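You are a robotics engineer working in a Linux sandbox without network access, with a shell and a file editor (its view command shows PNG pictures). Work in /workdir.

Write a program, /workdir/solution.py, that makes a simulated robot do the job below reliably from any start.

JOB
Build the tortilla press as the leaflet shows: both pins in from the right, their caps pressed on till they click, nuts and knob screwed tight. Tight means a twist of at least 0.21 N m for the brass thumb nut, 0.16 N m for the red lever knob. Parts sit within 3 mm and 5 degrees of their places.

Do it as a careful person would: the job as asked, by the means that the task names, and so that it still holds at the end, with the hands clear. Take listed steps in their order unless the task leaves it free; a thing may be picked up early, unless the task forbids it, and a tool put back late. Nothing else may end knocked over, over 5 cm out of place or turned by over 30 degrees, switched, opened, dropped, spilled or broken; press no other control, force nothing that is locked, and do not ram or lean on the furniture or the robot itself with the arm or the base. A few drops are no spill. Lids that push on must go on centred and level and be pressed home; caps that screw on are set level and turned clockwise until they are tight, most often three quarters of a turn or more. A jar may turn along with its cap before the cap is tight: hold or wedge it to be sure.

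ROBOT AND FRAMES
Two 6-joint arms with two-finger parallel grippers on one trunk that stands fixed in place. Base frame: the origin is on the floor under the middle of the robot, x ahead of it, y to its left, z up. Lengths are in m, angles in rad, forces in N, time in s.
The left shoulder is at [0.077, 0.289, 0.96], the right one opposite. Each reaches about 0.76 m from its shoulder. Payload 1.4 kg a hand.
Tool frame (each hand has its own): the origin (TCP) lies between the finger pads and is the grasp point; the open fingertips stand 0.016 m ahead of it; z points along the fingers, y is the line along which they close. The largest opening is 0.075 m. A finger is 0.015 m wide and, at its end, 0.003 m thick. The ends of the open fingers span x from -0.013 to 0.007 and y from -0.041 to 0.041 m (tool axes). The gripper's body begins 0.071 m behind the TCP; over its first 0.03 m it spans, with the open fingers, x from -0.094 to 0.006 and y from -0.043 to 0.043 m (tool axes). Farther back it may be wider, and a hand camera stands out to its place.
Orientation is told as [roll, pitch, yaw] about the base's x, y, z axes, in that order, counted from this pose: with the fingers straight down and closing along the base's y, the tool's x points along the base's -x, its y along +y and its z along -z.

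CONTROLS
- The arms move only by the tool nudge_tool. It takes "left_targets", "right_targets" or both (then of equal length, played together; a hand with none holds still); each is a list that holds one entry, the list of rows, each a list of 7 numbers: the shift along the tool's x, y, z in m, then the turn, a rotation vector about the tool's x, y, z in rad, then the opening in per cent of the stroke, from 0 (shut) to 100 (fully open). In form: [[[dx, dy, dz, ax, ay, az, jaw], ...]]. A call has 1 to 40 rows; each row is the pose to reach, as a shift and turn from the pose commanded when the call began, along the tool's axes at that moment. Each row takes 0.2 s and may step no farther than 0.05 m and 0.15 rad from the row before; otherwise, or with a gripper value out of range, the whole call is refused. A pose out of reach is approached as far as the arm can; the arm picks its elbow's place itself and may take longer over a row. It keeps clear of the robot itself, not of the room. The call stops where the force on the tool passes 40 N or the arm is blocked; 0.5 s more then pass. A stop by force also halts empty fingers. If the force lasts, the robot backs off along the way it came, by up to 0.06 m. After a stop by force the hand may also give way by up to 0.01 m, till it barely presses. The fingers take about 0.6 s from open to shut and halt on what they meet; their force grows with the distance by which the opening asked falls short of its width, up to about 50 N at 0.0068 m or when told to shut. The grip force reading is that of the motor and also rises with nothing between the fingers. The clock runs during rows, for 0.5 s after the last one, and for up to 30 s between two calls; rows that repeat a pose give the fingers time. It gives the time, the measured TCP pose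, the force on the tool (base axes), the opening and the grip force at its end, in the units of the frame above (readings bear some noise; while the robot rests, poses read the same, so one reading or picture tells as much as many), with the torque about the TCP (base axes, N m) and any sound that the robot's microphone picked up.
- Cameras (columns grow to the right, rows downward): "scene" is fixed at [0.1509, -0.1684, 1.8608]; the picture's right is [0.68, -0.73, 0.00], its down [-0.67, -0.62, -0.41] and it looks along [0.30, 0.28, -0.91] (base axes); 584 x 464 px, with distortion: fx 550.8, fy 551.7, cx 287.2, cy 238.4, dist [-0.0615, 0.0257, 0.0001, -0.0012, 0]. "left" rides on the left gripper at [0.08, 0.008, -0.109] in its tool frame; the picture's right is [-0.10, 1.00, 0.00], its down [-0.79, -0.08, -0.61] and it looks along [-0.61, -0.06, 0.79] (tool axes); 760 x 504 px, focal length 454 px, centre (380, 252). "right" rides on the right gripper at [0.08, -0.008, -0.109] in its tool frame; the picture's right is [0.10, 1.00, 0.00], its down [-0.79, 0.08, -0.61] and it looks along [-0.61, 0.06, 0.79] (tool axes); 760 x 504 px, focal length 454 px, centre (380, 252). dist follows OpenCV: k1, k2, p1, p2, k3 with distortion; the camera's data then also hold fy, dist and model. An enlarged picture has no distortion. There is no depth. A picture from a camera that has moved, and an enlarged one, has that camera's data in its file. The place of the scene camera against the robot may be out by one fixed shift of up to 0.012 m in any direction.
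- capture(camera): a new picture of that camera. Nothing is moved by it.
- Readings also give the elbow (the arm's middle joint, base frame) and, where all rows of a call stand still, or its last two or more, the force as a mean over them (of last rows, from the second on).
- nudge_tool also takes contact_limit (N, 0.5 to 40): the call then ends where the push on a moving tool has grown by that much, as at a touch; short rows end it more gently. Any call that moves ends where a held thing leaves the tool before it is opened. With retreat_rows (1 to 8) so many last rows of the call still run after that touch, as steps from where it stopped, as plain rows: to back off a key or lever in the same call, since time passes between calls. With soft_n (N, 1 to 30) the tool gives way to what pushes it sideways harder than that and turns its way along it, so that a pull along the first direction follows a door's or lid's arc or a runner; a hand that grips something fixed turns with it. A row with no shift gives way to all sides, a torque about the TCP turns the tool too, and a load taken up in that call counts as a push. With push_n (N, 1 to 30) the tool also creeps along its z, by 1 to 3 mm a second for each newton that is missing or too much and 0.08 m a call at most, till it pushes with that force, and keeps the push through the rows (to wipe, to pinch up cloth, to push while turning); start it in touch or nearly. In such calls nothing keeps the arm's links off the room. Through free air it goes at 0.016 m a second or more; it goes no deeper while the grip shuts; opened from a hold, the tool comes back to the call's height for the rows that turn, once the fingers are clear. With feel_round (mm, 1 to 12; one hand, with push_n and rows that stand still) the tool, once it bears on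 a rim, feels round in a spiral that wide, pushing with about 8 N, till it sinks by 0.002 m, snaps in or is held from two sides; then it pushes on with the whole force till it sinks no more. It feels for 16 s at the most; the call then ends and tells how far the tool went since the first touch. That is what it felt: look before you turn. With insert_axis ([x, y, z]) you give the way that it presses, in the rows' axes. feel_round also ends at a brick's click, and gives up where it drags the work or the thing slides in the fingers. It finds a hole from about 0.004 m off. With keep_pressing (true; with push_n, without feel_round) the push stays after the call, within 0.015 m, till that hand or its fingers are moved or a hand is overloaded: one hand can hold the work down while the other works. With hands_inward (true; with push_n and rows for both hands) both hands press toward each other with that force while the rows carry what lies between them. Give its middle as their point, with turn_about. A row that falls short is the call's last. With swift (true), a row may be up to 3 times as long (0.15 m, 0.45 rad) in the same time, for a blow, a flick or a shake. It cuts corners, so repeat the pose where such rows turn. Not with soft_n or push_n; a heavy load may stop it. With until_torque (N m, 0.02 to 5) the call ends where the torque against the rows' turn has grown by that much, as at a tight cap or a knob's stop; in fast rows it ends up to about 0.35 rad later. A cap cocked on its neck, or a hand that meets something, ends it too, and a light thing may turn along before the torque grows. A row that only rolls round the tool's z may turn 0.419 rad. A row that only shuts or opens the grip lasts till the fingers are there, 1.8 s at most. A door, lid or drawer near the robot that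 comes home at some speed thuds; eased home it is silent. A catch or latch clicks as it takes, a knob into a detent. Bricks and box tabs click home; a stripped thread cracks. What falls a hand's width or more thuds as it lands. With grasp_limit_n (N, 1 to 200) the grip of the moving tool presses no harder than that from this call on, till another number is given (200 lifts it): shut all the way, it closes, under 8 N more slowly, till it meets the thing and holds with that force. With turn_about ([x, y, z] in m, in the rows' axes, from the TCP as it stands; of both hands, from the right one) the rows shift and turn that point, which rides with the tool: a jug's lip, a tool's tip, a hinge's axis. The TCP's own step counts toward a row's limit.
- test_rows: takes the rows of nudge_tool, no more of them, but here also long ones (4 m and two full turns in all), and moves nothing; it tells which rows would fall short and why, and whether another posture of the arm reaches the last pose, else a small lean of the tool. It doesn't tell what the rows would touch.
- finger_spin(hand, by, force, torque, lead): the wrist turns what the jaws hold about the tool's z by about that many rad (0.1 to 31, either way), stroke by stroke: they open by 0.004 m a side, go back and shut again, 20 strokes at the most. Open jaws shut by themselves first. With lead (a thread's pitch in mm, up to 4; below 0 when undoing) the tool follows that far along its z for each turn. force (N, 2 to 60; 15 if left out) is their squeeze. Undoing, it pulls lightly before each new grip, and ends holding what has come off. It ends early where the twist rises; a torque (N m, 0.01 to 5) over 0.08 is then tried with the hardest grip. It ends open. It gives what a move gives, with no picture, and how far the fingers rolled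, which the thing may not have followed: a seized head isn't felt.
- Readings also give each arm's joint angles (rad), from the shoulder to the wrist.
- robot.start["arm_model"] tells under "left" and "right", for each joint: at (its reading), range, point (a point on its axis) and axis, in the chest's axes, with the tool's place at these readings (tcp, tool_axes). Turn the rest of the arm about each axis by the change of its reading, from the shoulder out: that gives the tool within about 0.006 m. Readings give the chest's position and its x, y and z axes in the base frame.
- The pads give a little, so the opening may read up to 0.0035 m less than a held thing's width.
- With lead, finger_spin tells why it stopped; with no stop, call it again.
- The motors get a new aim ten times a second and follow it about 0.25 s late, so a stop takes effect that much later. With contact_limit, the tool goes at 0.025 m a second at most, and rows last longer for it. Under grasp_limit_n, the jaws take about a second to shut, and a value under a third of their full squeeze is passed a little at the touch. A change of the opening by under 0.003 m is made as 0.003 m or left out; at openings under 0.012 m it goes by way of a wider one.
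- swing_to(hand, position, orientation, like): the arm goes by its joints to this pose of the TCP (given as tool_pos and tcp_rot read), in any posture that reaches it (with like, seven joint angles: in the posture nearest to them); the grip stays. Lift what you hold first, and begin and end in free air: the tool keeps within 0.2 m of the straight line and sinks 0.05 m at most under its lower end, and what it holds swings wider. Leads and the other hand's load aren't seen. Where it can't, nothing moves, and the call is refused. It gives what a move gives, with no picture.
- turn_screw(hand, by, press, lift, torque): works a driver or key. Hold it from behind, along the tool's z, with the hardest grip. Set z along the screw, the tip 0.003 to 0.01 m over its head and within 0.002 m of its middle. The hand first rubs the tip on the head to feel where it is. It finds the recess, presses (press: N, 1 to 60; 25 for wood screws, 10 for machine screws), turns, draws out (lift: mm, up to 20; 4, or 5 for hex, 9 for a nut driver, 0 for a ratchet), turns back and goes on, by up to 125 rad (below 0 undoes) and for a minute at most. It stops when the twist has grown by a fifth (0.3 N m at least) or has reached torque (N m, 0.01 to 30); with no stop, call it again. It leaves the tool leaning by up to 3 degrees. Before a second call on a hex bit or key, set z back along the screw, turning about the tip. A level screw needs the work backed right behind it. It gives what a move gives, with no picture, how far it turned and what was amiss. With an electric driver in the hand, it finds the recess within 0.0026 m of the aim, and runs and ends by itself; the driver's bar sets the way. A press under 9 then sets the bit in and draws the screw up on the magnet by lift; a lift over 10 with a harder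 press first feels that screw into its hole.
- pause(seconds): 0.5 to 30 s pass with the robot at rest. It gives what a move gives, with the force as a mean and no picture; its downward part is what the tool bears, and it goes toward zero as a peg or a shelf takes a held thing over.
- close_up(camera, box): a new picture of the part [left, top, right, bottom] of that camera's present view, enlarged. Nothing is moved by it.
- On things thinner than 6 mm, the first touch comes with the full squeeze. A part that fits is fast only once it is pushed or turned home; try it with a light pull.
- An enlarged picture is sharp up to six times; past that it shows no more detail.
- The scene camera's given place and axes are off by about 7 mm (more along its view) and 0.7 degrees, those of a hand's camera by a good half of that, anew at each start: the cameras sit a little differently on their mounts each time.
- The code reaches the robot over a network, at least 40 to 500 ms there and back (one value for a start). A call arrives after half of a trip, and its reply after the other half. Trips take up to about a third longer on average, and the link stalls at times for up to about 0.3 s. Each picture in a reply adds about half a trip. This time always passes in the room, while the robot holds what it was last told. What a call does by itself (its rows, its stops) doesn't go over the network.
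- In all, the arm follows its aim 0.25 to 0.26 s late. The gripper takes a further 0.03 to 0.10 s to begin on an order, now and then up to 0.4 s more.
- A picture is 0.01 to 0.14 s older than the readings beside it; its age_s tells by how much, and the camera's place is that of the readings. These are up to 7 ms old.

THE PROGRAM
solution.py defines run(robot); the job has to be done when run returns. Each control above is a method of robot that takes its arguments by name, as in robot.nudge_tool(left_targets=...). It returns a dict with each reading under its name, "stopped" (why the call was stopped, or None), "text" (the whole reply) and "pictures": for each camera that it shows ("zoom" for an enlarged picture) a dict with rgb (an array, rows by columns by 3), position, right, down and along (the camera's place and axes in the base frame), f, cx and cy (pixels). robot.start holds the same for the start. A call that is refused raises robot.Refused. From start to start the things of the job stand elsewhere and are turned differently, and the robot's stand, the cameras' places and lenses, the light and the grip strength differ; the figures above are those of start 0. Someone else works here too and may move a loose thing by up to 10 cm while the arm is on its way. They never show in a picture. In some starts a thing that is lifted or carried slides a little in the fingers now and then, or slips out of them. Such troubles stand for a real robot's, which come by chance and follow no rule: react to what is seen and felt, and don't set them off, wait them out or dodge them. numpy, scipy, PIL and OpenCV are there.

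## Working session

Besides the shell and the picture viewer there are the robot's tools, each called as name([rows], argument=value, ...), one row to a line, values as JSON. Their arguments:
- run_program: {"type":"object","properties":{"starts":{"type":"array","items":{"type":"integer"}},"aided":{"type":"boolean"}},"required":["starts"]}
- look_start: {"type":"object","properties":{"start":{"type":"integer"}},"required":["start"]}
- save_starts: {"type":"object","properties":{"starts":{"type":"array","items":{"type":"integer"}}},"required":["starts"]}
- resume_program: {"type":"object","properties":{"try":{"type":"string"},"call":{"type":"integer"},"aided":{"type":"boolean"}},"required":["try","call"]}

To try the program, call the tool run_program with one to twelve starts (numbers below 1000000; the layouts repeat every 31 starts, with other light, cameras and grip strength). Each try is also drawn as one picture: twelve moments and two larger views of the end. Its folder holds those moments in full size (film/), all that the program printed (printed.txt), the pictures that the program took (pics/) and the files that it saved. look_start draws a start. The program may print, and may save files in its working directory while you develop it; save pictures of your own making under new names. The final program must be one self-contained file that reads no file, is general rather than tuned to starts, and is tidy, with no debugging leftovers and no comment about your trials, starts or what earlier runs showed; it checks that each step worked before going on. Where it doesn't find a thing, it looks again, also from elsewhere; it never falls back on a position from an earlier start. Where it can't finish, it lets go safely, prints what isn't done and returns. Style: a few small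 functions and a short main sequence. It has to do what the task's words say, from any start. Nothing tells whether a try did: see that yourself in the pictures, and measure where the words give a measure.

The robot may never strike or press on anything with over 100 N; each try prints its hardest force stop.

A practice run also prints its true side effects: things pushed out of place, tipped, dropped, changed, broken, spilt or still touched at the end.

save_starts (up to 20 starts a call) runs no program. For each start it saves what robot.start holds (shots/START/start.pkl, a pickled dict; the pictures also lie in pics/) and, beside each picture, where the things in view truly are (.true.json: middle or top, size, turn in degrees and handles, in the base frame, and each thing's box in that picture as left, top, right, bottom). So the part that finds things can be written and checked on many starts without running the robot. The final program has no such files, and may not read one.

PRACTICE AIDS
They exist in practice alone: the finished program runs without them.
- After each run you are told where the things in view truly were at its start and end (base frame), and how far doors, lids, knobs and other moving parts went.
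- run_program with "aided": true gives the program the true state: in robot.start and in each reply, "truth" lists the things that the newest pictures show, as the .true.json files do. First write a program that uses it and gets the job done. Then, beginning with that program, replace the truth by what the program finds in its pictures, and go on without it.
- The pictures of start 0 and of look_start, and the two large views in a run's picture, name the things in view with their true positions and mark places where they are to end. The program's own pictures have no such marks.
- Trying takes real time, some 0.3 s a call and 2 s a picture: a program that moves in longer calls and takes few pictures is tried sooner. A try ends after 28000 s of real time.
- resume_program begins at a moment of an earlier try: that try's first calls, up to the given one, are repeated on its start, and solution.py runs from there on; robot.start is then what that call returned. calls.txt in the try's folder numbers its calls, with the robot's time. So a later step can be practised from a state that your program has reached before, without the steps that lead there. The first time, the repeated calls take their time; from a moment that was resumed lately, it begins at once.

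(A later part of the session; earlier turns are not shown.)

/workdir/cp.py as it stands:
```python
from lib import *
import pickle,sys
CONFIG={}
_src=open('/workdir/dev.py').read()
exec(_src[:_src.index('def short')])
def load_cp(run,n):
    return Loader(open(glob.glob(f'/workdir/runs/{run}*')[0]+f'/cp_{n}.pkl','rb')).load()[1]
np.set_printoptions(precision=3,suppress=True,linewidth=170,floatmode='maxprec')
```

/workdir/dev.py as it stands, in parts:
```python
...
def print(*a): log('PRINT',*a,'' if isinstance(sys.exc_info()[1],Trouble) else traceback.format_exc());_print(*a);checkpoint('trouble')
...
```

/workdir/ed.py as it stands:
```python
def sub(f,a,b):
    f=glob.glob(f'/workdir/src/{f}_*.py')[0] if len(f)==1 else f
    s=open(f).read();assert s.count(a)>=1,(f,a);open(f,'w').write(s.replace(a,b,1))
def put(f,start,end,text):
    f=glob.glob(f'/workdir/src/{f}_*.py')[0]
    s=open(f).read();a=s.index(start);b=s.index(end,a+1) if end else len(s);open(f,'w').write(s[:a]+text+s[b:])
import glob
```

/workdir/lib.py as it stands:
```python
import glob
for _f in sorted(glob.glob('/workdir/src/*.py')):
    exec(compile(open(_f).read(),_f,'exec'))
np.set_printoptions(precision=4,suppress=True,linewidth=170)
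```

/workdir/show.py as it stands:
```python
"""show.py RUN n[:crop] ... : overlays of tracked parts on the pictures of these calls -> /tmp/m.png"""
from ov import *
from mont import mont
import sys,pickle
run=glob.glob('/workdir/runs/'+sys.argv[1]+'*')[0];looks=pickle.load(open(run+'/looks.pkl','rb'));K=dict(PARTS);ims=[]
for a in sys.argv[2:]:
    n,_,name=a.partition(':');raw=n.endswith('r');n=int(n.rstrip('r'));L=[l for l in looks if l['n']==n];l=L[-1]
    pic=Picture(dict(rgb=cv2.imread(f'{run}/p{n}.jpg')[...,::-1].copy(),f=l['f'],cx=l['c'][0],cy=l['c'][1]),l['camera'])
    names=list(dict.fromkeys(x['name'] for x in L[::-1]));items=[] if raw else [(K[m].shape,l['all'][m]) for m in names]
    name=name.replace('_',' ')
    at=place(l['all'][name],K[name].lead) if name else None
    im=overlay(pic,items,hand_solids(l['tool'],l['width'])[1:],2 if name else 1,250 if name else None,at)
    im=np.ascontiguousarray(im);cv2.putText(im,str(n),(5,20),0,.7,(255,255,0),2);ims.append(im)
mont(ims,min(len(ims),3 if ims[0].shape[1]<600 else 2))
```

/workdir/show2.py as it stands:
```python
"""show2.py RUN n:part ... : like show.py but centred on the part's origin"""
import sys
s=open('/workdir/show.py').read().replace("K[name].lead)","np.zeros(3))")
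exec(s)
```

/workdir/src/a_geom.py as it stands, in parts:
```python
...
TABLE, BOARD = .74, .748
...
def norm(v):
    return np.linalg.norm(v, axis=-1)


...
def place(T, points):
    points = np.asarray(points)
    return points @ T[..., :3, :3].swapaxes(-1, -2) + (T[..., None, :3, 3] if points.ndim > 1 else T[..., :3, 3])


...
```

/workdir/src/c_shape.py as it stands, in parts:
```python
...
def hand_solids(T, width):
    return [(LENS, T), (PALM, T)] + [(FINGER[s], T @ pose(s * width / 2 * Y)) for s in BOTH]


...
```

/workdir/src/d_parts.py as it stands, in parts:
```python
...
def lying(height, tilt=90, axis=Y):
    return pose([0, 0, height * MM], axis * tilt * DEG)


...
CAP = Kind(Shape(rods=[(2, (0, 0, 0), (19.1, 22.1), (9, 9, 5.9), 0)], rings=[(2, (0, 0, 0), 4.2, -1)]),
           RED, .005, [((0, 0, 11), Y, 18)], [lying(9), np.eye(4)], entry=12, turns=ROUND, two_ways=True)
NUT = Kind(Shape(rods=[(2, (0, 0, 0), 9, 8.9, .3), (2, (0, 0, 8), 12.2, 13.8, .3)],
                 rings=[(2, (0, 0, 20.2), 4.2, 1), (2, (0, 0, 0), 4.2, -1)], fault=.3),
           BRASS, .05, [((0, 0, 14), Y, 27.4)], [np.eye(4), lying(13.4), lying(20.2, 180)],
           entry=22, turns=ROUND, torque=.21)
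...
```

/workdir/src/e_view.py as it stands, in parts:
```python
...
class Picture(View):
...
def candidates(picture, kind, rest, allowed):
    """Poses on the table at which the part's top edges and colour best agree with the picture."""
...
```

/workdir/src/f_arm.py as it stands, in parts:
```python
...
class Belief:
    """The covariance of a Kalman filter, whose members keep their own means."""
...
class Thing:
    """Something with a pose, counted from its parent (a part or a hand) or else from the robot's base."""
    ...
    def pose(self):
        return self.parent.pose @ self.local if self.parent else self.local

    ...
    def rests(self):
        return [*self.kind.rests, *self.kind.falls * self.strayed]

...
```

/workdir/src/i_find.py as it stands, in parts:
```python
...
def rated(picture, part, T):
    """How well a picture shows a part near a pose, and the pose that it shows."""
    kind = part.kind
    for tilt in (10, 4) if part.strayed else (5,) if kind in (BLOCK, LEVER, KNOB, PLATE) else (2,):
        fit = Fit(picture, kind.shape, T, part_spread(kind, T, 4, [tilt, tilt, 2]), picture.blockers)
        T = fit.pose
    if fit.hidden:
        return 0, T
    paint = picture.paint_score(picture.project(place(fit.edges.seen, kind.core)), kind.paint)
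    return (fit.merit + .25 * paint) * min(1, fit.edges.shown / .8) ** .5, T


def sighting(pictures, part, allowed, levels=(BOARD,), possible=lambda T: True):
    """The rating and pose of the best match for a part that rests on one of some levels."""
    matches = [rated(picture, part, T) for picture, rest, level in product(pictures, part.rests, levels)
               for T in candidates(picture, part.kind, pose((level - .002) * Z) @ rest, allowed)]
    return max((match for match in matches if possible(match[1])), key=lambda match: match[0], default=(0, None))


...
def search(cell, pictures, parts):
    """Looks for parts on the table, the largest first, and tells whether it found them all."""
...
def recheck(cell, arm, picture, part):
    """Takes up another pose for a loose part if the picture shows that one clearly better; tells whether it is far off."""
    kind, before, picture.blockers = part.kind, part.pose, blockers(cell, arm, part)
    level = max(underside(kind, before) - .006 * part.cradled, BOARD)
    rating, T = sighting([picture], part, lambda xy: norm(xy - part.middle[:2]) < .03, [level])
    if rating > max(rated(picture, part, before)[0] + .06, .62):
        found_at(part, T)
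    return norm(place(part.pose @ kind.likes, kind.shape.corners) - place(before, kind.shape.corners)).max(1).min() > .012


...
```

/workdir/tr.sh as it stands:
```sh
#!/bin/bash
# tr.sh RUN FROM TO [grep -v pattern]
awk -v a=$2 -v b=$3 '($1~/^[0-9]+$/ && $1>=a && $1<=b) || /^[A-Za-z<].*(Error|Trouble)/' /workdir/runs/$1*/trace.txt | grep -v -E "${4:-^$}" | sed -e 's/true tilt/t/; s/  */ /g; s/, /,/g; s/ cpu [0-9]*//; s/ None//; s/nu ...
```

```bash
cd /workdir && W=140 ./tr.sh 033_start25 950 985 'see [lr] (base|plate|long|first|block|fork|lever|short)|park|> stroke' | head -70;  W=140 ./tr.sh 033_start26 238 365 'see [lr] (base|plate|long|block|fork)|park| \. |settled|< locate|> recheck|recheck False|> inspect' | head -120
```

```text
 950 2475.7 . l 40 w45.6 g0.0 F[-0.15,0.16,0.18] T[-0.01,0.03,0.03] 
 952 2483.8 . l 32 w45.6 g0.0 F[-0.16,-0.05,-0.43] T[0.0,-0.02,0.0] 
 953 2483.8 < inspect True
 953 2483.8 < verify offset [0.7 0.3 0.9] turn [-0.1 -0.1 0.0]
 953 2483.8 < do_step offset [0.7 0.3 0.9] turn [-0.1 -0.1 0.0]
 953 2483.8 == checkpoint do_step
 953 2483.8 > do_step seat of second cap
 953 2483.8 > fit_cap seat of second cap
 953 2483.8 > press_cap seat of second cap seat of short pin
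 953 2483.8 > make_room short pin []
 953 2483.8 < make_room [[[station(right)],]]
 953 2483.8 > fetch second cap
 953 2483.8 > locate second cap
 953 2483.8 > inspect second cap
 954 2492.8 . l 36 w45.6 g0.0 F[0.12,-0.51,-0.61] T[-0.01,0.01,0.03] 
 955 2498.5 . r 23 w34.6 g0.1 F[-0.15,-0.4,0.15] T[0.04,-0.01,0.01] 
 956 2498.5 > recheck right second cap
 956 2498.5 < recheck False
 956 2498.5 see r second cap n109 sh0.78 m0.72 [-2.4 -2.0 4.6] [-1.5 -1.3 -0.0] 
 957 2498.5 > way_round right second cap
 957 2498.5 < way_round 1.226
 957 2498.5 see r second cap n109 sh0.81 m0.73 [-1.7 0.5 -0.7] [-0.3 0.3 0.0] 
 958 2507.3 . r 31 w34.6 g0.0 F[-0.04,-0.28,0.42] T[-0.01,0.03,0.01] 
 959 2507.3 > recheck right second cap
 959 2507.3 < recheck False
 959 2507.3 see r second cap n57 sh0.75 m0.68 [-0.5 0.7 -1.0] [-0.1 0.1 0.0] 
 960 2507.3 > way_round right second cap
 960 2507.3 < way_round -0.1461
 960 2507.3 see r second cap n57 sh0.81 m0.67 [ 0.0 -0.2 -0.1] [-0.1 0.0 -0.0] 
 960 2507.3 < inspect True
 960 2507.3 > make_room second cap [,,]
 960 2507.3 > plan_fetch second cap [station(left)]
 960 2507.3 < plan_fetch [[[station(right),station(right)],],[[station(left),station(left)],]]
 960 2507.3 < make_room [[[station(right),station(right)],],[[station(left),station(left)],]]
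 960 2507.3 > pick_up second cap station(right)
 960 2507.3 > take_hold right second cap
 961 2521.3 . r 18 w34.6 g0.0 F[-0.17,0.03,0.48] T[-0.02,0.04,0.02] 
 962 2521.3 see r second cap n61 sh0.79 m0.74 [ 0.3 0.7 -0.8] [0.1 0.3 0.0] 
 963 2522.9 . r 3 w34.6 g0.1 F[-1.4,0.2,0.2] T[-0.03,0.01,0.0] 
 964 2524.1 . r 2 w34.6 g0.0 F[0.6,0.4,0.2] T[-0.04,-0.01,0.03] 
 964 2524.1 settled 1.1
 965 2524.1 see r second cap n61 sh0.79 m0.74 [ 0.2 -0.0 -0.6] [ 0.1 0.2 -0.0] 
 966 2525.5 . r 2 w34.6 g0.1 F[-0.6,-0.9,0.9] T[0.0,0.02,0.01] 
 966 2525.5 settled 1.1
 967 2527.0 . r 4 w0.0 g44.4 F[-0.72,-0.96,5.95] T[-0.04,-0.03,-0.03] 
 968 2528.5 . r 4 w34.1 g0.0 F[-0.71,0.15,-0.12] T[0.0,-0.01,0.0] 
 968 2528.5 < take_hold TROUBLE the fingers missed the second cap
 968 2528.5 < pick_up TROUBLE the fingers missed the second cap
 968 2528.5 < fetch TROUBLE the fingers missed the second cap
 968 2528.5 < press_cap TROUBLE the fingers missed the second cap
 968 2528.5 < fit_cap TROUBLE the fingers missed the second cap
 968 2528.5 PRINT second cap: the fingers missed the second cap 
 968 2528.5 == checkpoint trouble
 968 2528.5 > free_hands seat of second cap
 968 2528.5 > let_go right short pin
 969 2529.6 . r 2 w34.1 g0.1 F[0.5,0.3,-0.3] T[0.01,-0.06,-0.02] 
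 970 2531.1 . r 4 w34.1 g0.0 F[0.33,-0.41,-0.54] T[0.01,-0.04,0.03] 
 971 2532.8 . r 5 w34.1 g0.0 F[-0.5,0.2,-0.9] T[-0.01,0.01,-0.03] 
 971 2532.8 > locate base
 971 2532.8 > inspect base
 972 2537.9 . r 22 w34.1 g0.1 F[0.2,0.21,-0.66] T[-0.01,0.0,-0.03] 
 973 2542.9 . l 19 w45.6 g0.2 F[-1.0,0.11,-0.39] T[0.01,-0.02,-0.02] 
 975 2549.0 . l 22 w45.6 g0.2 F[-0.41,1.12,0.06] T[-0.02,0.01,-0.05] 
 976 2549.0 < inspect True
 976 2549.0 > locate second cap
 976 2549.0 > hunt second cap
 977 2556.9 . l 34 w45.6 g0.0 F[0.05,-0.12,-0.35] T[-0.01,-0.02,0.03] 
 978 2561.5 . r 18 w34.1 g0.1 F[-0.4,0.04,-0.24] T[-0.02,0.05,-0.04] 
 979 2561.5 > search [] [second cap]
 979 2561.5 < search True
 242 550.2 < regrasp right offset [-0.1 -1.2 3.7] turn [-0.4 0.1 0.0]
 243 550.2 > drive right seat of long pin
 244 552.1 < drive True offset [-0.6 -1.3 -0.3] turn [-0.3 0.3 -0.2]
 244 552.1 > let_go right base
 247 556.6 < fit_pin offset [-0.6 -1.2 0.0] turn [-0.2 0.3 -0.2]
 247 556.6 > verify seat of long pin
 252 584.5 < inspect True
 252 584.5 < verify offset [-0.1 -0.2 -0.2] turn [-0.0 0.0 0.0]
 252 584.5 < do_step offset [-0.1 -0.2 -0.2] turn [-0.0 0.0 0.0]
 252 584.5 == checkpoint do_step
 252 584.5 > do_step seat of first cap
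 252 584.5 > fit_cap seat of first cap
 252 584.5 > press_cap seat of first cap seat of long pin
 252 584.5 > make_room long pin []
 252 584.5 < make_room [[[station(right)],]]
 252 584.5 > fetch first cap
 252 584.5 > locate first cap
 256 603.0 see r first cap n108 sh0.78 m0.71 [-0.9 -0.8 3.0] [-1.3 -0.7 -0.0] 
 257 603.0 > way_round right first cap
 257 603.0 < way_round 1.091
 257 603.0 see r first cap n108 sh0.80 m0.70 [-1.3 0.2 -0.4] [-0.2 0.1 0.0] 
 259 614.1 < recheck True
 259 614.1 see r first cap n63 sh0.75 m0.66 [ 0.3 -0.4 -0.4] [ 0.1 -2.3 -0.0] 
 260 614.1 > way_round right first cap
 260 614.1 < way_round 0.169
 260 614.1 see r first cap n63 sh0.75 m0.63 [-0.1 0.1 0.0] [ 0.9 0.5 -0.0] 
 262 624.8 < recheck True
 262 624.8 see r first cap n48 sh0.79 m0.74 [-2.6 -2.3 -3.6] [ 4.4 3.8 -0.0] 
 263 624.8 > way_round right first cap
 263 624.8 < way_round 0.6139
 263 624.8 see r first cap n48 sh0.78 m0.69 [-0.2 -0.1 -0.2] [ 2.2 -0.7 -0.0] 
 265 633.9 < recheck True
 265 633.9 see r first cap n57 sh0.77 m0.70 [1.0 0.6 0.8] [ 0.6 -0.6 0.0] 
 266 633.9 > way_round right first cap
 266 633.9 < way_round 0.2674
 266 633.9 see r first cap n65 sh0.78 m0.67 [-3.4 -1.6 -3.1] [ 0.1 1.1 -0.0] 
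 268 643.9 see r first cap n51 sh0.78 m0.79 [-2.1 -1.0 -3.2] [ 0.1 0.4 -0.0] 
 269 643.9 > way_round right first cap
 269 643.9 < way_round -1.325
 269 643.9 see r first cap n98 sh0.79 m0.74 [-0.3 0.4 2.7] [0.6 0.8 0.0] 
 269 643.9 < inspect True
 269 643.9 > make_room first cap [,,]
 269 643.9 > plan_fetch first cap [station(left)]
 269 643.9 < plan_fetch []
 269 643.9 > plan_fetch first cap [station(left)] fork
 269 643.9 < plan_fetch []
 269 643.9 > plan_fetch first cap [station(left)] lever block fork short pin knob second cap first nut second nut
 269 643.9 < plan_fetch [[[station(right),station(right)],],[[station(left),station(left)],]]
 269 643.9 > fetch fork
 269 643.9 > locate fork
 274 698.2 < inspect True
 274 698.2 > plan_fetch fork
 274 698.2 < plan_fetch [[[station(left),station(left)],]]
 274 698.2 > pick_up fork station(left)
 274 698.2 > take_hold left fork
 283 713.9 < fetch station(left)
 283 713.9 > put_down station(left)
 283 713.9 > carry station(left)
 285 719.0 < carry
 290 725.0 > let_go left
 293 729.5 > fetch second cap
 293 729.5 > locate second cap
 296 741.5 < recheck True
 296 741.5 see r second cap n35 sh0.80 m0.69 [ 0.2 0.1 -0.0] [ 0.8 -0.3 -0.0] 
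 297 741.5 > way_round right second cap
 297 741.5 < way_round 0.3828
 297 741.5 see r second cap n37 sh0.82 m0.63 [-1.9 0.2 0.5] [-0.3 0.5 -0.0] 
 299 752.6 see r second cap n51 sh0.77 m0.76 [-1.7 -0.5 0.4] [ 0.4 1.1 -0.0] 
 300 752.6 > way_round right second cap
 300 752.6 < way_round 0.09037
 300 752.6 see r second cap n40 sh0.80 m0.75 [-0.1 0.2 -0.1] [-0.0 -0.4 0.0] 
 303 765.4 see r second cap n39 sh0.78 m0.67 [ 0.1 0.3 -0.1] [-0.1 -0.3 0.0] 
 304 765.4 > way_round right second cap
 304 765.4 < way_round -0.705
 304 765.4 see r second cap n69 sh0.78 m0.69 [-2.3 0.5 1.5] [-0.1 1.4 0.0] 
 306 774.1 see r second cap n61 sh0.73 m0.60 [ 2.4 -0.0 1.0] [-0.2 -0.5 0.0] 
 307 774.1 > way_round right second cap
 307 774.1 < way_round -0.51
 307 774.1 see r second cap n66 sh0.81 m0.73 [ 0.3 -0.2 2.8] [ 0.5 -0.7 -0.0] 
 309 783.6 see r second cap n43 sh0.76 m0.64 [-0.1 0.6 -0.4] [-0.2 -0.3 0.0] 
 310 783.6 > way_round right second cap
 310 783.6 < way_round -0.2847
 310 783.6 see r second cap n75 sh0.80 m0.70 [-1.8 -0.2 1.5] [-0.6 -0.1 0.0] 
 310 783.6 < inspect True
 310 783.6 > plan_fetch second cap
 310 783.6 < plan_fetch []
 310 783.6 < fetch TROUBLE the second cap could not be brought to another place
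 310 783.6 < make_room TROUBLE the second cap could not be brought to another place
 310 783.6 < fetch TROUBLE the second cap could not be brought to another place
 310 783.6 < press_cap TROUBLE the second cap could not be brought to another place
 310 783.6 < fit_cap TROUBLE the second cap could not be brought to another place
 310 783.6 PRINT first cap: the second cap could not be brought to another place 
 310 783.6 == checkpoint trouble
 310 783.6 > free_hands seat of first cap
 310 783.6 < free_hands offset [ 21.7 159.7 -388.3] turn [0.6 0.4 0.0]
 310 783.6 > locate base
 315 808.8 < inspect True
 315 808.8 > locate first cap
 319 825.6 see r first cap n35 sh0.78 m0.72 [1.4 1.1 1.0] [0.1 0.2 0.0] 
 321 836.3 < recheck True
 321 836.3 see r first cap n52 sh0.74 m0.74 [-16.6 -1.0 -10.9] [-8.6 2.3 0.0] 
 322 836.3 > way_round right first cap
 322 836.3 < way_round 1.116
 322 836.3 see r first cap n34 sh0.70 m0.55 [-2.0 -0.3 -1.2] [-0.3 0.7 0.0] 
 324 846.1 < recheck True
 324 846.1 see r first cap n38 sh0.79 m0.66 [-0.3 0.2 0.1] [ 0.3 -0.3 0.0] 
 325 846.1 > way_round right first cap
 325 846.1 < way_round 0.529
 325 846.1 see r first cap n39 sh0.81 m0.68 [-1.1 0.4 0.5] [-0.7 0.4 0.0] 
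 327 856.9 < recheck True
 327 856.9 see r first cap n108 sh0.78 m0.72 [-0.2 0.0 -0.2] [-0.1 -0.0 -0.0] 
 328 856.9 > way_round right first cap
 328 856.9 < way_round 1.368
 328 856.9 see r first cap n108 sh0.80 m0.72 [-0.3 0.1 -0.1] [-0.2 0.1 -0.0] 
 330 868.5 < recheck True
 330 868.5 see r first cap n57 sh0.77 m0.71 [ 0.5 -0.1 -1.0] [-2.7 -7.7 0.0] 
 331 868.5 > way_round right first cap
 331 868.5 < way_round 0.6673
 331 868.5 see r first cap n62 sh0.75 m0.67 [-0.0 -0.1 -0.4] [-1.3 -2.7 0.0] 
 333 879.2 < recheck True
```

```bash
cd /workdir && OMP_NUM_THREADS=1 python show2.py 033_start26 257:first_cap 260:first_cap 263:first_cap 266:first_cap 269:first_cap 322:first_cap && cp /tmp/m.png /tmp/m1.png; OMP_NUM_THREADS=1 python show2.py 033_start23 722:second_nut 724:second_nut 732:second_nut 734:second_nut 736:second_nut 738:second_nut && cp /tmp/m.png /tmp/m2.png; grep -E "see r second cap|NOT r second cap" runs/033_start25/trace.txt | awk '$1>960 && $1<1000' | cut -c1-100
```

```text
 962 2521.3       see r second cap n61 sh0.79 m0.74 [ 0.3  0.7 -0.8] [0.1 0.3 0.0] 
 965 2524.1       see r second cap n61 sh0.79 m0.74 [ 0.2 -0.0 -0.6] [ 0.1  0.2 -0.0] 
 981 2569.3    see r second cap n109 sh0.79 m0.69 [-1.0 -3.7  1.5] [-0.8 -2.1 -0.0] 
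 982 2569.3    see r second cap n109 sh0.81 m0.70 [-1.0  0.3 -0.3] [-0.2  0.0 -0.0] 
 984 2577.3    see r second cap n57 sh0.78 m0.68 [-0.4  2.0 -0.7] [-0.1  0.2 -0.0] 
 985 2577.3    see r second cap n57 sh0.81 m0.70 [-0.1 -0.1  0.0] [-0.1  0.1 -0.0] 
 993 2616.3       see r second cap n108 sh0.77 m0.69 [0.3 0.6 0.6] [-0.1 -0.1 -0.0] 
 995 2623.0       see r second cap n109 sh0.76 m0.64 [1.2 0.4 0.4] [-0.0 -0.2 -0.0] 
 997 2634.2       see r second cap n63 sh0.79 m0.69 [-0.0  0.1 -0.1] [-0.0 -0.0  0.0] 
```

View /tmp/m1.png

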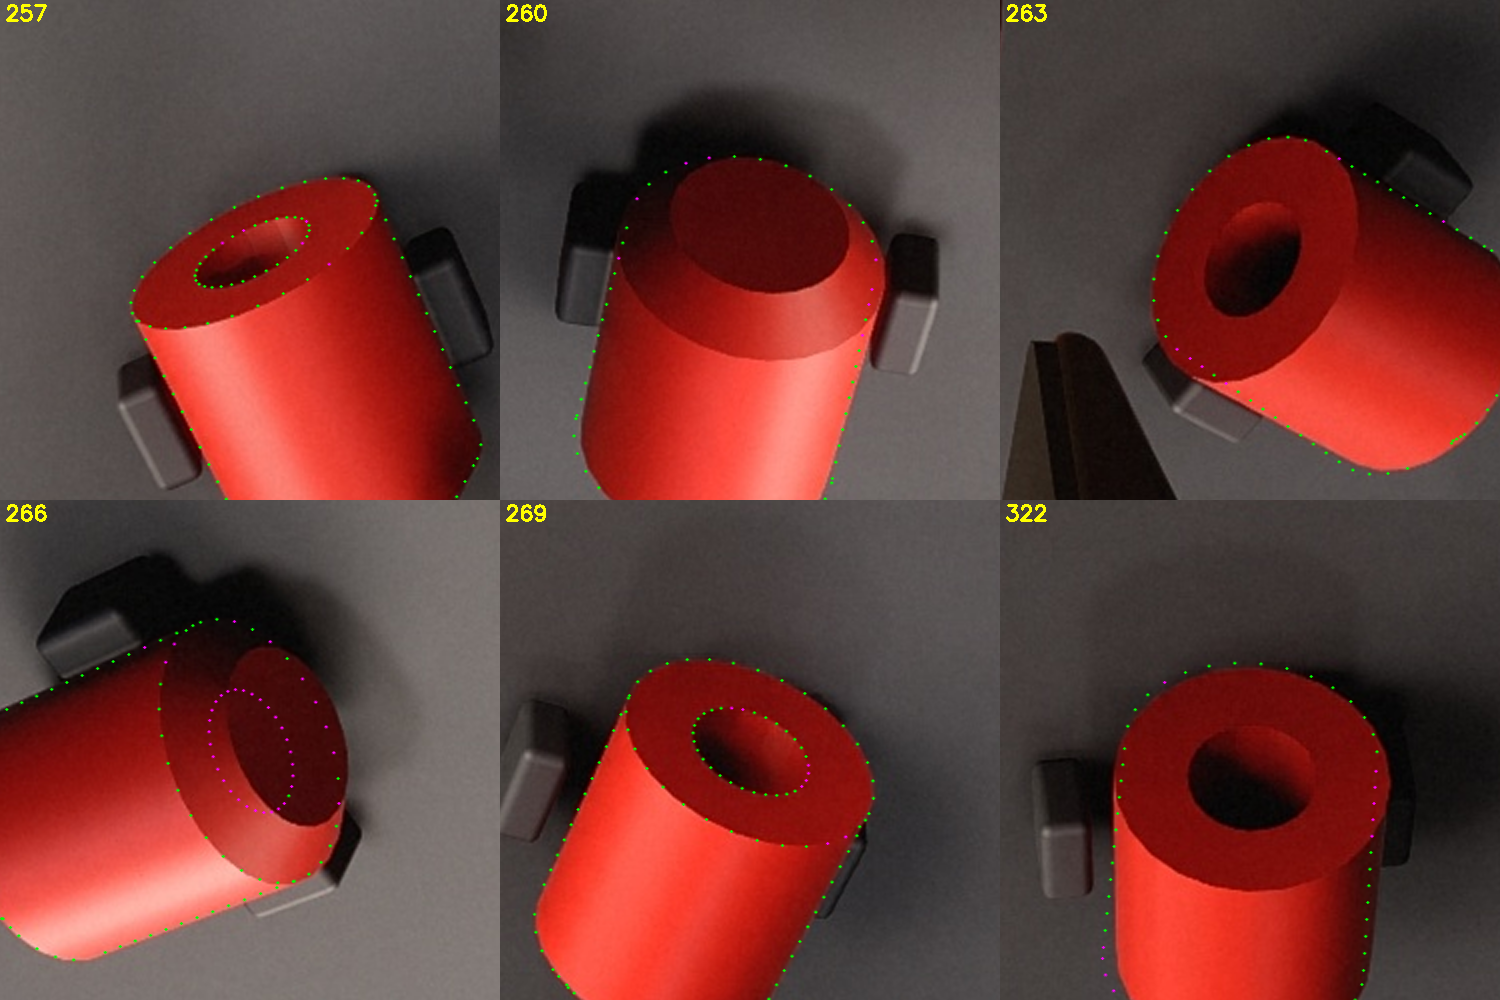

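View /tmp/m2.png

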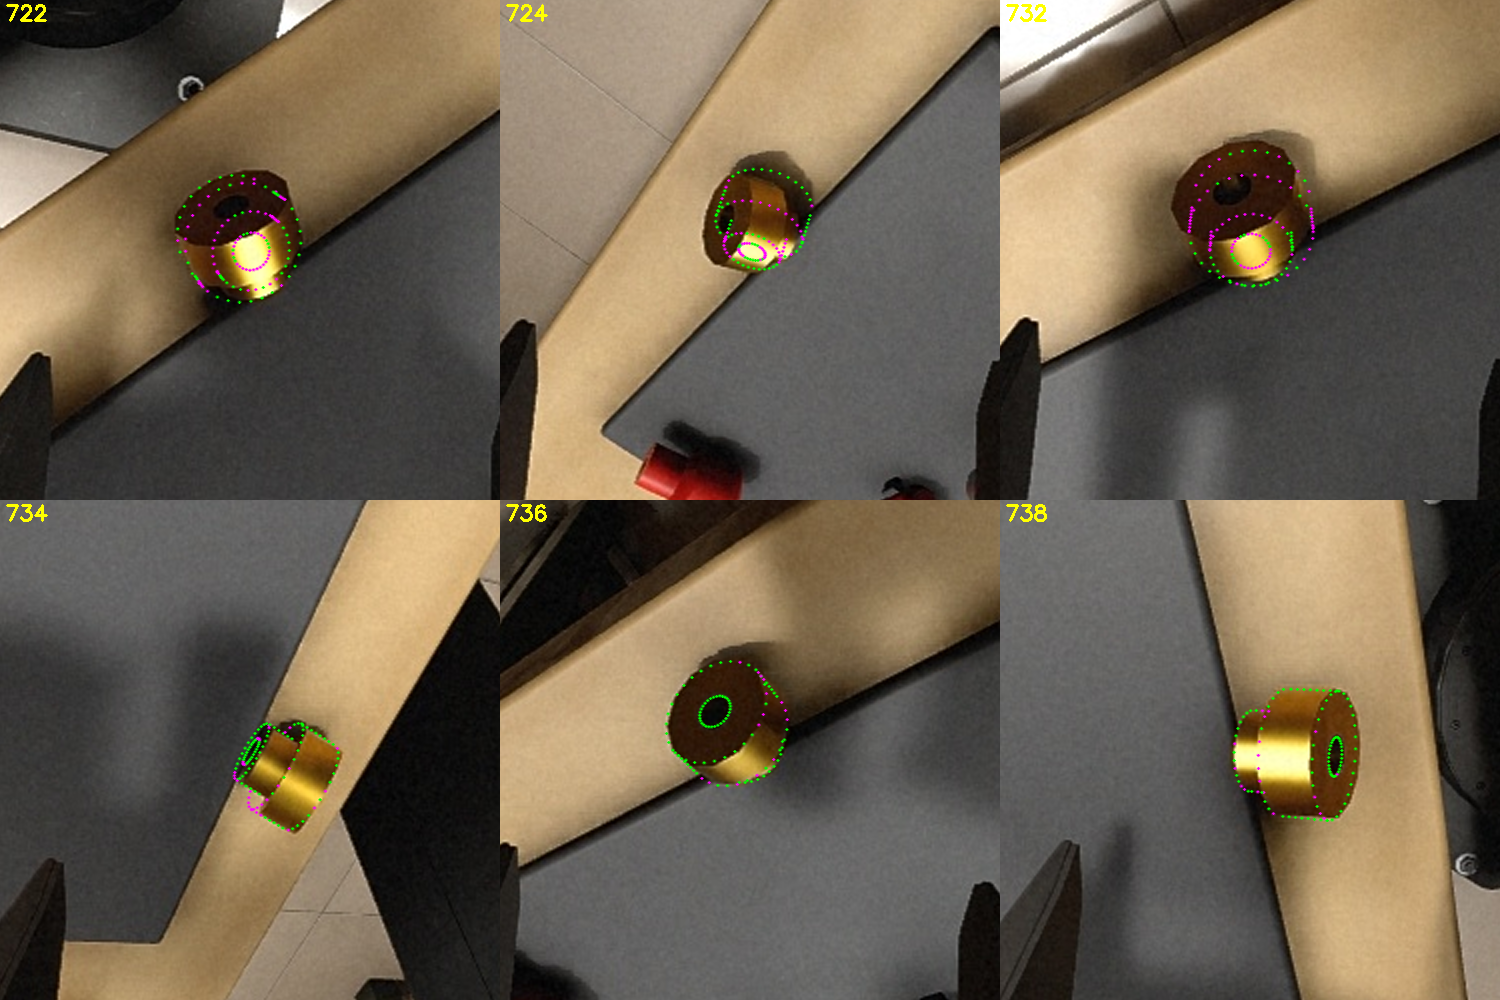

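```bash
cd /workdir && cat > t_.py <<'E'
from cp import *
import lib
def load(run,n,name):
    run=glob.glob('runs/'+run+'*')[0];looks=pickle.load(open(run+'/looks.pkl','rb'))
    l=[l for l in looks if l['n']==n][-1]
    pic=Picture(dict(rgb=cv2.imread(f'{run}/p{n}.jpg')[...,::-1].copy(),f=l['f'],cx=l['c'][0],cy=l['c'][1]),l['camera'])
    pic.blockers=hand_solids(l['tool'],l['width'])[1:]
    return pic,l['all'][name],looks
if __name__=='__main__':
  for n in (256,259,262,265,268,319,321,324,327,330):
    pic,T,looks=load('033_start26',n,'first cap')
    part=Thing(Belief(),'c',CAP);true=[l for l in looks if l['n']==257][-1]['all']['first cap']
    print(n,'true',rated(pic,part,true)[0].round(2),'taken axis',T[:3,2],'true axis',true[:3,2])
    mid=place(true,CAP.shape.middle)
    for rest in CAP.rests:
        out=[]
        for C in candidates(pic,CAP,pose((BOARD-.002)*Z)@rest,lambda xy:norm(xy-mid[:2])<.03):
            r,P=rated(pic,part,C);out.append(f'{r:.2f} {P[:3,2].round(1)}')
        print('    ',out)
E
OMP_NUM_THREADS=1 python t_.py; cat > t2_.py <<'E'
import glob,re,numpy as np
from collections import defaultdict
np.set_printoptions(precision=2,suppress=True,linewidth=200)
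D=defaultdict(list)
for run in sorted(glob.glob('runs/033_*')+glob.glob('runs/030_*')):
    flag=None
    for line in open(run+'/trace.txt'):
        m=re.search(r'> recheck \w+ (.*)',line)
        if m: flag=m[1].strip()
        m=re.search(r'^ *(\d+) .*(see|NOT) (\w) (.*) n(\d+) sh([\d.]+) m([-\d.]+)',line)
        if m and m[4]==flag:
            D[flag.split()[-1] if 'pin' not in flag else flag].append(float(m[7]))
            if float(m[7])<.5: print(run[5:],m[0].split())
            flag=None
for k,v in D.items(): print(k,len(v),np.percentile(v,[2,10,50]))
E
python t2_.py | cut -c1-120 | tail -70
```

```text
256 true 0.95 taken axis [0.029 1.    0.002] true axis [0.026 1.    0.001]
     ['0.95 [0. 1. 0.]', '0.88 [-0. -1. -0.]', '0.59 [0.8 0.6 0. ]']
     ['0.84 [-0. -0.  1.]', '0.85 [-0.1  0.   1. ]', '0.89 [-0.  0.  1.]']
259 true 0.83 taken axis [-0.13  -0.023  0.991] true axis [0.026 1.    0.001]
     ['0.83 [0. 1. 0.]', '0.86 [0. 1. 0.]', '0.70 [-0. -1.  0.]']
     ['0.86 [-0.1 -0.   1. ]', '0.87 [-0.1 -0.   1. ]', '0.86 [-0.1 -0.   1. ]']
262 true 0.91 taken axis [-0.24   0.025  0.971] true axis [0.026 1.    0.001]
     ['0.90 [-0.1 -1.   0. ]', '0.90 [0. 1. 0.]', '0.87 [-0. -1. -0.]']
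     ['0.90 [-0.1 -0.   1. ]', '0.89 [-0.1 -0.   1. ]', '0.58 [ 0. -0.  1.]']
265 true 0.77 taken axis [-0.019 -0.999  0.032] true axis [0.026 1.    0.001]
     ['0.93 [-0.  1.  0.]', '0.80 [-0. -1.  0.]', '0.80 [-0.1  1.   0. ]']
     ['0.66 [-0.  0.  1.]', '0.68 [-0. -0.  1.]', '0.68 [-0. -0.  1.]']
268 true 0.92 taken axis [-0.022 -1.     0.01 ] true axis [0.026 1.    0.001]
     ['0.92 [0. 1. 0.]', '0.88 [ 0. -1.  0.]', '0.62 [-0.8  0.6  0. ]']
     ['0.55 [-0. -0.  1.]', '0.56 [-0.  0.  1.]', '0.55 [-0.  0.  1.]']
319 true 0.86 taken axis [ 0.033  0.999 -0.005] true axis [0.026 1.    0.001]
     ['0.84 [0. 1. 0.]', '0.72 [-0.2 -1.  -0. ]', '0.51 [ 0.6 -0.8 -0. ]']
     ['0.74 [-0.  0.  1.]', '0.69 [-0.  0.  1.]', '0.69 [-0.  0.  1.]']
321 true 0.96 taken axis [ 0.206 -0.04   0.978] true axis [0.026 1.    0.001]
     ['0.97 [-0. -1.  0.]', '0.94 [-0. -1. -0.]', '0.95 [0. 1. 0.]']
     ['0.92 [0.1 0.  1. ]', '0.94 [0.1 0.  1. ]', '0.94 [0.1 0.  1. ]']
324 true 0.64 taken axis [0.036 0.999 0.008] true axis [0.026 1.    0.001]
     ['0.65 [ 0.5 -0.9 -0. ]', '0.60 [-0.2  1.  -0. ]', '0.50 [ 1.  -0.1  0. ]']
     ['0.63 [0. 0. 1.]', '0.62 [-0.  0.  1.]', '0.60 [-0.  0.  1.]']
327 true 0.95 taken axis [0.033 0.999 0.007] true axis [0.026 1.    0.001]
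     ['0.95 [0. 1. 0.]', '0.95 [-0. -1.  0.]', '0.54 [ 1.  -0.1 -0. ]']
     ['0.91 [-0.1 -0.   1. ]', '0.91 [-0.1 -0.   1. ]', '0.92 [-0.1 -0.   1. ]']
330 true 0.91 taken axis [-0.004 -0.169  0.986] true axis [0.026 1.    0.001]
     ['0.87 [0. 1. 0.]', '0.79 [-0. -1. -0.]', '0.60 [-1. -0. -0.]']
     ['0.95 [-0.  -0.1  1. ]', '0.94 [-0.  -0.1  1. ]', '0.94 [-0.  -0.1  1. ]']
030_start65 ['372', '933.2', 'NOT', 'l', 'block', 'n173', 'sh0.15', 'm0.01']
030_start65 ['979', '2801.8', 'see', 'r', 'short', 'pin', 'n173', 'sh0.55', 'm0.39']
030_start67 ['82', '217.8', 'see', 'r', 'long', 'pin', 'n318', 'sh0.77', 'm0.47']
030_start67 ['114', '303.6', 'see', 'r', 'long', 'pin', 'n327', 'sh0.77', 'm0.49']
030_start67 ['116', '312.1', 'see', 'r', 'long', 'pin', 'n319', 'sh0.64', 'm0.48']
030_start67 ['870', '2252.8', 'see', 'l', 'lever', 'n441', 'sh0.68', 'm0.41']
030_start70 ['101', '217.8', 'see', 'r', 'long', 'pin', 'n322', 'sh0.75', 'm0.49']
030_start70 ['1738', '4088.7', 'see', 'l', 'short', 'pin', 'n192', 'sh0.65', 'm0.44']
030_start72 ['902', '2436.4', 'see', 'r', 'short', 'pin', 'n174', 'sh0.57', 'm0.41']
030_start76 ['67', '202.8', 'see', 'r', 'long', 'pin', 'n309', 'sh0.74', 'm0.45']
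030_start76 ['890', '2508.0', 'see', 'l', 'short', 'pin', 'n105', 'sh0.76', 'm0.45']
033_start17 ['921', '2803.4', 'see', 'r', 'short', 'pin', 'n167', 'sh0.74', 'm0.47']
033_start18 ['71', '221.4', 'see', 'r', 'long', 'pin', 'n324', 'sh0.76', 'm0.48']
033_start18 ['717', '1863.5', 'see', 'r', 'second', 'nut', 'n104', 'sh0.49', 'm0.47']
033_start18 ['719', '1872.3', 'see', 'r', 'second', 'nut', 'n101', 'sh0.47', 'm0.49']
033_start18 ['737', '1935.2', 'NOT', 'r', 'second', 'nut', 'n103', 'sh0.51', 'm0.22']
033_start18 ['739', '1945.3', 'NOT', 'r', 'second', 'nut', 'n104', 'sh0.42', 'm0.30']
033_start18 ['741', '1954.2', 'see', 'r', 'second', 'nut', 'n101', 'sh0.47', 'm0.34']
033_start18 ['743', '1961.9', 'see', 'r', 'second', 'nut', 'n103', 'sh0.48', 'm0.42']
033_start18 ['745', '1970.8', 'see', 'r', 'second', 'nut', 'n98', 'sh0.63', 'm0.43']
033_start18 ['758', '2020.2', 'see', 'r', 'second', 'nut', 'n96', 'sh0.58', 'm0.47']
033_start18 ['760', '2031.0', 'NOT', 'r', 'second', 'nut', 'n109', 'sh0.44', 'm0.17']
033_start18 ['762', '2041.3', 'NOT', 'r', 'second', 'nut', 'n92', 'sh0.51', 'm0.27']
033_start18 ['764', '2050.8', 'NOT', 'r', 'second', 'nut', 'n106', 'sh0.51', 'm0.16']
033_start18 ['766', '2060.6', 'NOT', 'r', 'second', 'nut', 'n98', 'sh0.38', 'm0.31']
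033_start18 ['772', '2082.3', 'see', 'r', 'second', 'nut', 'n121', 'sh0.73', 'm0.48']
033_start20 ['78', '223.9', 'see', 'r', 'long', 'pin', 'n325', 'sh0.76', 'm0.49']
033_start20 ['111', '319.1', 'see', 'r', 'long', 'pin', 'n319', 'sh0.73', 'm0.45']
033_start22 ['82', '221.9', 'see', 'r', 'long', 'pin', 'n303', 'sh0.66', 'm0.46']
033_start22 ['107', '273.0', 'see', 'r', 'long', 'pin', 'n324', 'sh0.68', 'm0.45']
033_start22 ['109', '280.3', 'see', 'r', 'long', 'pin', 'n307', 'sh0.64', 'm0.49']
033_start22 ['125', '329.9', 'see', 'r', 'long', 'pin', 'n323', 'sh0.72', 'm0.49']
033_start22 ['219', '548.0', 'see', 'r', 'first', 'cap', 'n106', 'sh0.68', 'm0.48']
033_start23 ['722', '1723.4', 'see', 'r', 'second', 'nut', 'n133', 'sh0.61', 'm0.35']
033_start23 ['724', '1731.1', 'see', 'r', 'second', 'nut', 'n128', 'sh0.48', 'm0.36']
033_start23 ['732', '1795.9', 'NOT', 'r', 'second', 'nut', 'n135', 'sh0.64', 'm0.28']
033_start23 ['1011', '2624.1', 'NOT', 'l', 'lever', 'n435', 'sh0.27', 'm0.07']
033_start23 ['1013', '2632.1', 'NOT', 'l', 'lever', 'n427', 'sh0.39', 'm0.10']
033_start23 ['1015', '2641.3', 'NOT', 'l', 'lever', 'n434', 'sh0.19', 'm0.00']
033_start23 ['1017', '2649.1', 'NOT', 'l', 'lever', 'n445', 'sh0.33', 'm0.06']
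033_start23 ['1019', '2656.5', 'NOT', 'l', 'lever', 'n422', 'sh0.21', 'm0.02']
033_start25 ['1279', '3329.2', 'NOT', 'l', 'knob', 'n42', 'sh0.67', 'm0.05']
033_start25 ['1281', '3336.6', 'NOT', 'l', 'knob', 'n91', 'sh0.61', 'm0.27']
033_start25 ['1283', '3345.6', 'NOT', 'l', 'knob', 'n70', 'sh0.62', 'm0.28']
033_start25 ['1285', '3353.7', 'see', 'l', 'knob', 'n77', 'sh0.65', 'm0.38']
033_start25 ['1287', '3361.6', 'NOT', 'l', 'knob', 'n68', 'sh0.47', 'm0.10']
033_start25 ['1307', '3419.5', 'NOT', 'l', 'knob', 'n82', 'sh0.63', 'm0.16']
033_start25 ['1309', '3426.1', 'NOT', 'l', 'knob', 'n50', 'sh0.63', 'm0.11']
033_start25 ['1311', '3435.3', 'NOT', 'l', 'knob', 'n99', 'sh0.40', 'm0.11']
033_start25 ['1313', '3444.5', 'NOT', 'l', 'knob', 'n63', 'sh0.68', 'm0.17']
033_start25 ['1315', '3455.0', 'NOT', 'l', 'knob', 'n60', 'sh0.60', 'm0.33']
033_start25 ['1419', '3843.1', 'NOT', 'l', 'knob', 'n90', 'sh0.61', 'm0.12']
033_start25 ['1422', '3854.3', 'NOT', 'l', 'knob', 'n97', 'sh0.44', 'm0.13']
033_start25 ['1424', '3863.5', 'NOT', 'l', 'knob', 'n72', 'sh0.61', 'm0.22']
033_start25 ['1426', '3872.7', 'NOT', 'l', 'knob', 'n90', 'sh0.39', 'm0.09']
033_start25 ['1428', '3881.5', 'NOT', 'l', 'knob', 'n103', 'sh0.63', 'm0.24']
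033_start25 ['1435', '3906.0', 'NOT', 'l', 'knob', 'n104', 'sh0.47', 'm0.22']
033_start25 ['1437', '3916.7', 'NOT', 'l', 'knob', 'n64', 'sh0.64', 'm0.37']
033_start25 ['1439', '3927.2', 'NOT', 'l', 'knob', 'n95', 'sh0.63', 'm0.20']
033_start25 ['1441', '3938.1', 'NOT', 'l', 'knob', 'n71', 'sh0.63', 'm0.27']
033_start25 ['1443', '3948.0', 'NOT', 'l', 'knob', 'n89', 'sh0.63', 'm0.17']
plate 68 [0.54 0.58 0.64]
long pin 101 [0.45 0.49 0.57]
fork 118 [0.6  0.63 0.68]
cap 231 [0.52 0.62 0.69]
block 73 [0.01 0.67 0.75]
nut 122 [0.24 0.47 0.69]
lever 62 [0.03 0.52 0.62]
short pin 61 [0.42 0.5  0.54]
knob 88 [0.1  0.17 0.65]
```

```bash
cd /workdir && cp -r src old/src_pre_e8 && cat > e8.py <<'E'
from ed import *
# tilted nut; caps in their chocks lie
sub('d','[np.eye(4), lying(13.4), lying(20.2, 180)],','[np.eye(4), lying(13.4), lying(7.8, 61), lying(20.2, 180)],')
sub('i','for tilt in (10, 4) if part.strayed else','for tilt in (10, 4) if part.strayed or kind is NUT else')
sub('i','''    matches = [rated(picture, part, T) for picture, rest, level in product(pictures, part.rests, levels)''',
'''    rests = part.rests[:1] if part.cradled else part.rests
    matches = [rated(picture, part, T) for picture, rest, level in product(pictures, rests, levels)''')
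sub('i','''max(rated(picture, part, before)[0] + .06, .62)''','''max(rated(picture, part, before)[0] + (.12 if kind is CAP else .06), .62)''')
E
python e8.py; cat > t3_.py <<'E'
from t_ import *
for run,ns,last in (('033_start23',(722,724,732,734,736,738),738),('033_start18',(717,719,737,739,741,743,745,758,760,762,772),None),('033_start20',None,None)):
  looks=pickle.load(open(f'runs/{run}/looks.pkl','rb'))
  if not ns: ns=[l['n'] for l in looks if l['name']=='second nut'][:2]+[l['n'] for l in looks if l['name']=='first nut'][:2]
  for n in ns:
    name=[l['name'] for l in looks if l['n']==n and 'nut' in l['name']][-1]
    pic,T,looks=load(run,n,name)
    part=Thing(Belief(),'c',NUT);mid=place(T,NUT.shape.middle);out=[]
    for rest in NUT.rests:
        r,P=max((rated(pic,part,C) for C in candidates(pic,NUT,pose((BOARD-.002)*Z)@rest,lambda xy:norm(xy-mid[:2])<.03)),key=lambda x:x[0],default=(0,np.eye(4)))
        out.append(f'{r:.2f} {P[:3,2].round(1)}')
    print(run[-2:],n,'had',rated(pic,part,T)[0].round(2),T[:3,2].round(1),'|',' | '.join(out))
E
OMP_NUM_THREADS=1 python t3_.py
```

```text
23 722 had 0.52 [-0.2  0.1 -1. ] | 0.50 [-0.1 -0.1  1. ] | 0.49 [-0.9  0.4  0.3] | 0.71 [-0.9  0.1  0.5] | 0.47 [-0.2  0.2 -1. ]
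23 724 had 0.55 [-0.2  0.1 -1. ] | 0.59 [-0.   0.2  1. ] | 0.59 [-0.1  1.   0.1] | 0.73 [-0.9  0.1  0.5] | 0.55 [-0.5 -0.4 -0.8]
23 732 had 0.52 [-0.2  0.1 -1. ] | 0.50 [-0.1  0.3  1. ] | 0.67 [-0.9  0.   0.5] | 0.70 [-0.9  0.1  0.5] | 0.52 [-0.4  0.  -0.9]
23 734 had 0.76 [-0.9  0.2  0.4] | 0.61 [ 0.1 -0.3  0.9] | 0.76 [-0.9  0.2  0.4] | 0.76 [-0.9  0.2  0.4] | 0.61 [ 0.1  0.5 -0.9]
23 736 had 0.71 [-0.9  0.2  0.4] | 0.58 [-0.2  0.2  1. ] | 0.46 [0.2 1.  0.1] | 0.71 [-0.9  0.1  0.5] | 0.48 [ 0.5 -0.2 -0.9]
23 738 had 0.77 [-0.9  0.2  0.5] | 0.58 [0.1 0.  1. ] | 0.76 [-0.9  0.1  0.5] | 0.77 [-0.9  0.1  0.5] | 0.42 [-0.   0.2 -1. ]
18 717 had 0.6 [0.2 0.  1. ] | 0.62 [ 0.3 -0.   1. ] | 0.48 [-0.2 -1.   0.1] | 0.65 [-0.9  0.1  0.5] | 0.50 [-0.4  0.5 -0.8]
18 719 had 0.54 [0.2 0.  1. ] | 0.56 [-0.1  0.2  1. ] | 0.51 [-0.5  0.9  0.2] | 0.68 [-0.9  0.   0.5] | 0.48 [-0.4  0.  -0.9]
18 737 had 0.42 [0.3 0.  1. ] | 0.45 [-0.1 -0.2  1. ] | 0.50 [ 1.  -0.3 -0.1] | 0.72 [-0.8  0.   0.5] | 0.53 [-0.1  0.6 -0.8]
18 739 had 0.45 [0.3 0.  1. ] | 0.61 [-0.   0.1  1. ] | 0.75 [-0.9  0.   0.5] | 0.75 [-0.9  0.   0.5] | 0.41 [ 0.7 -0.2 -0.7]
18 741 had 0.44 [0.3 0.  1. ] | 0.51 [0.4 0.1 0.9] | 0.57 [ 0. -1. -0.] | 0.78 [-0.9  0.   0.5] | 0.54 [ 0.3  0.4 -0.9]
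18 743 had 0.47 [0.3 0.  1. ] | 0.56 [-0.4 -0.1  0.9] | 0.61 [-0.9  0.1  0.5] | 0.60 [-0.9  0.   0.5] | 0.43 [ 0.4  0.1 -0.9]
18 745 had 0.65 [ 0.1 -0.1  1. ] | 0.64 [ 0.1 -0.1  1. ] | 0.67 [ 0.9 -0.2  0.4] | 0.59 [ 0.8 -0.1  0.6] | 0.51 [-0.1  0.4 -0.9]
18 758 had 0.65 [ 0. -0.  1.] | 0.62 [0.  0.2 1. ] | 0.71 [-0.9  0.   0.5] | 0.70 [-0.9  0.   0.5] | 0.42 [ 0.3 -0.2 -0.9]
18 760 had 0.48 [ 0. -0.  1.] | 0.37 [ 0.4 -0.1  0.9] | 0.37 [ 0.2  0.9 -0.3] | 0.70 [-0.9  0.   0.5] | 0.45 [-0.3 -0.3 -0.9]
18 762 had 0.47 [ 0. -0.  1.] | 0.47 [-0.1  0.   1. ] | 0.67 [-0.9  0.   0.5] | 0.66 [-0.9  0.   0.5] | 0.50 [-0.3 -0.3 -0.9]
18 772 had 0.62 [-0.9  0.   0.5] | 0.50 [ 0.  -0.4  0.9] | 0.52 [ 0.4 -0.9  0.2] | 0.61 [-0.9 -0.   0.5] | 0.52 [-0.4  0.  -0.9]
20 641 had 0.75 [-0.2  1.  -0. ] | 0.56 [-0.4  0.1  0.9] | 0.74 [-0.2  1.  -0. ] | 0.75 [-0.2  1.  -0. ] | 0.60 [ 0.2 -0.2 -1. ]
20 643 had 0.71 [-0.2  1.  -0. ] | 0.57 [ 0.1 -0.2  1. ] | 0.71 [-0.2  1.  -0. ] | 0.63 [ 0.  -0.6  0.8] | 0.47 [ 0.4  0.  -0.9]
20 415 had 0.95 [ 0. -0.  1.] | 0.97 [ 0. -0.  1.] | 0.68 [-0.1 -0.9  0.4] | 0.77 [-0.4 -0.4  0.8] | 0.69 [ 0.   0.4 -0.9]
20 417 had 0.81 [ 0. -0.  1.] | 0.85 [-0.  0.  1.] | 0.57 [-0.4 -0.9  0.1] | 0.64 [0.2 0.7 0.6] | 0.56 [ 0.1 -0.5 -0.9]
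```

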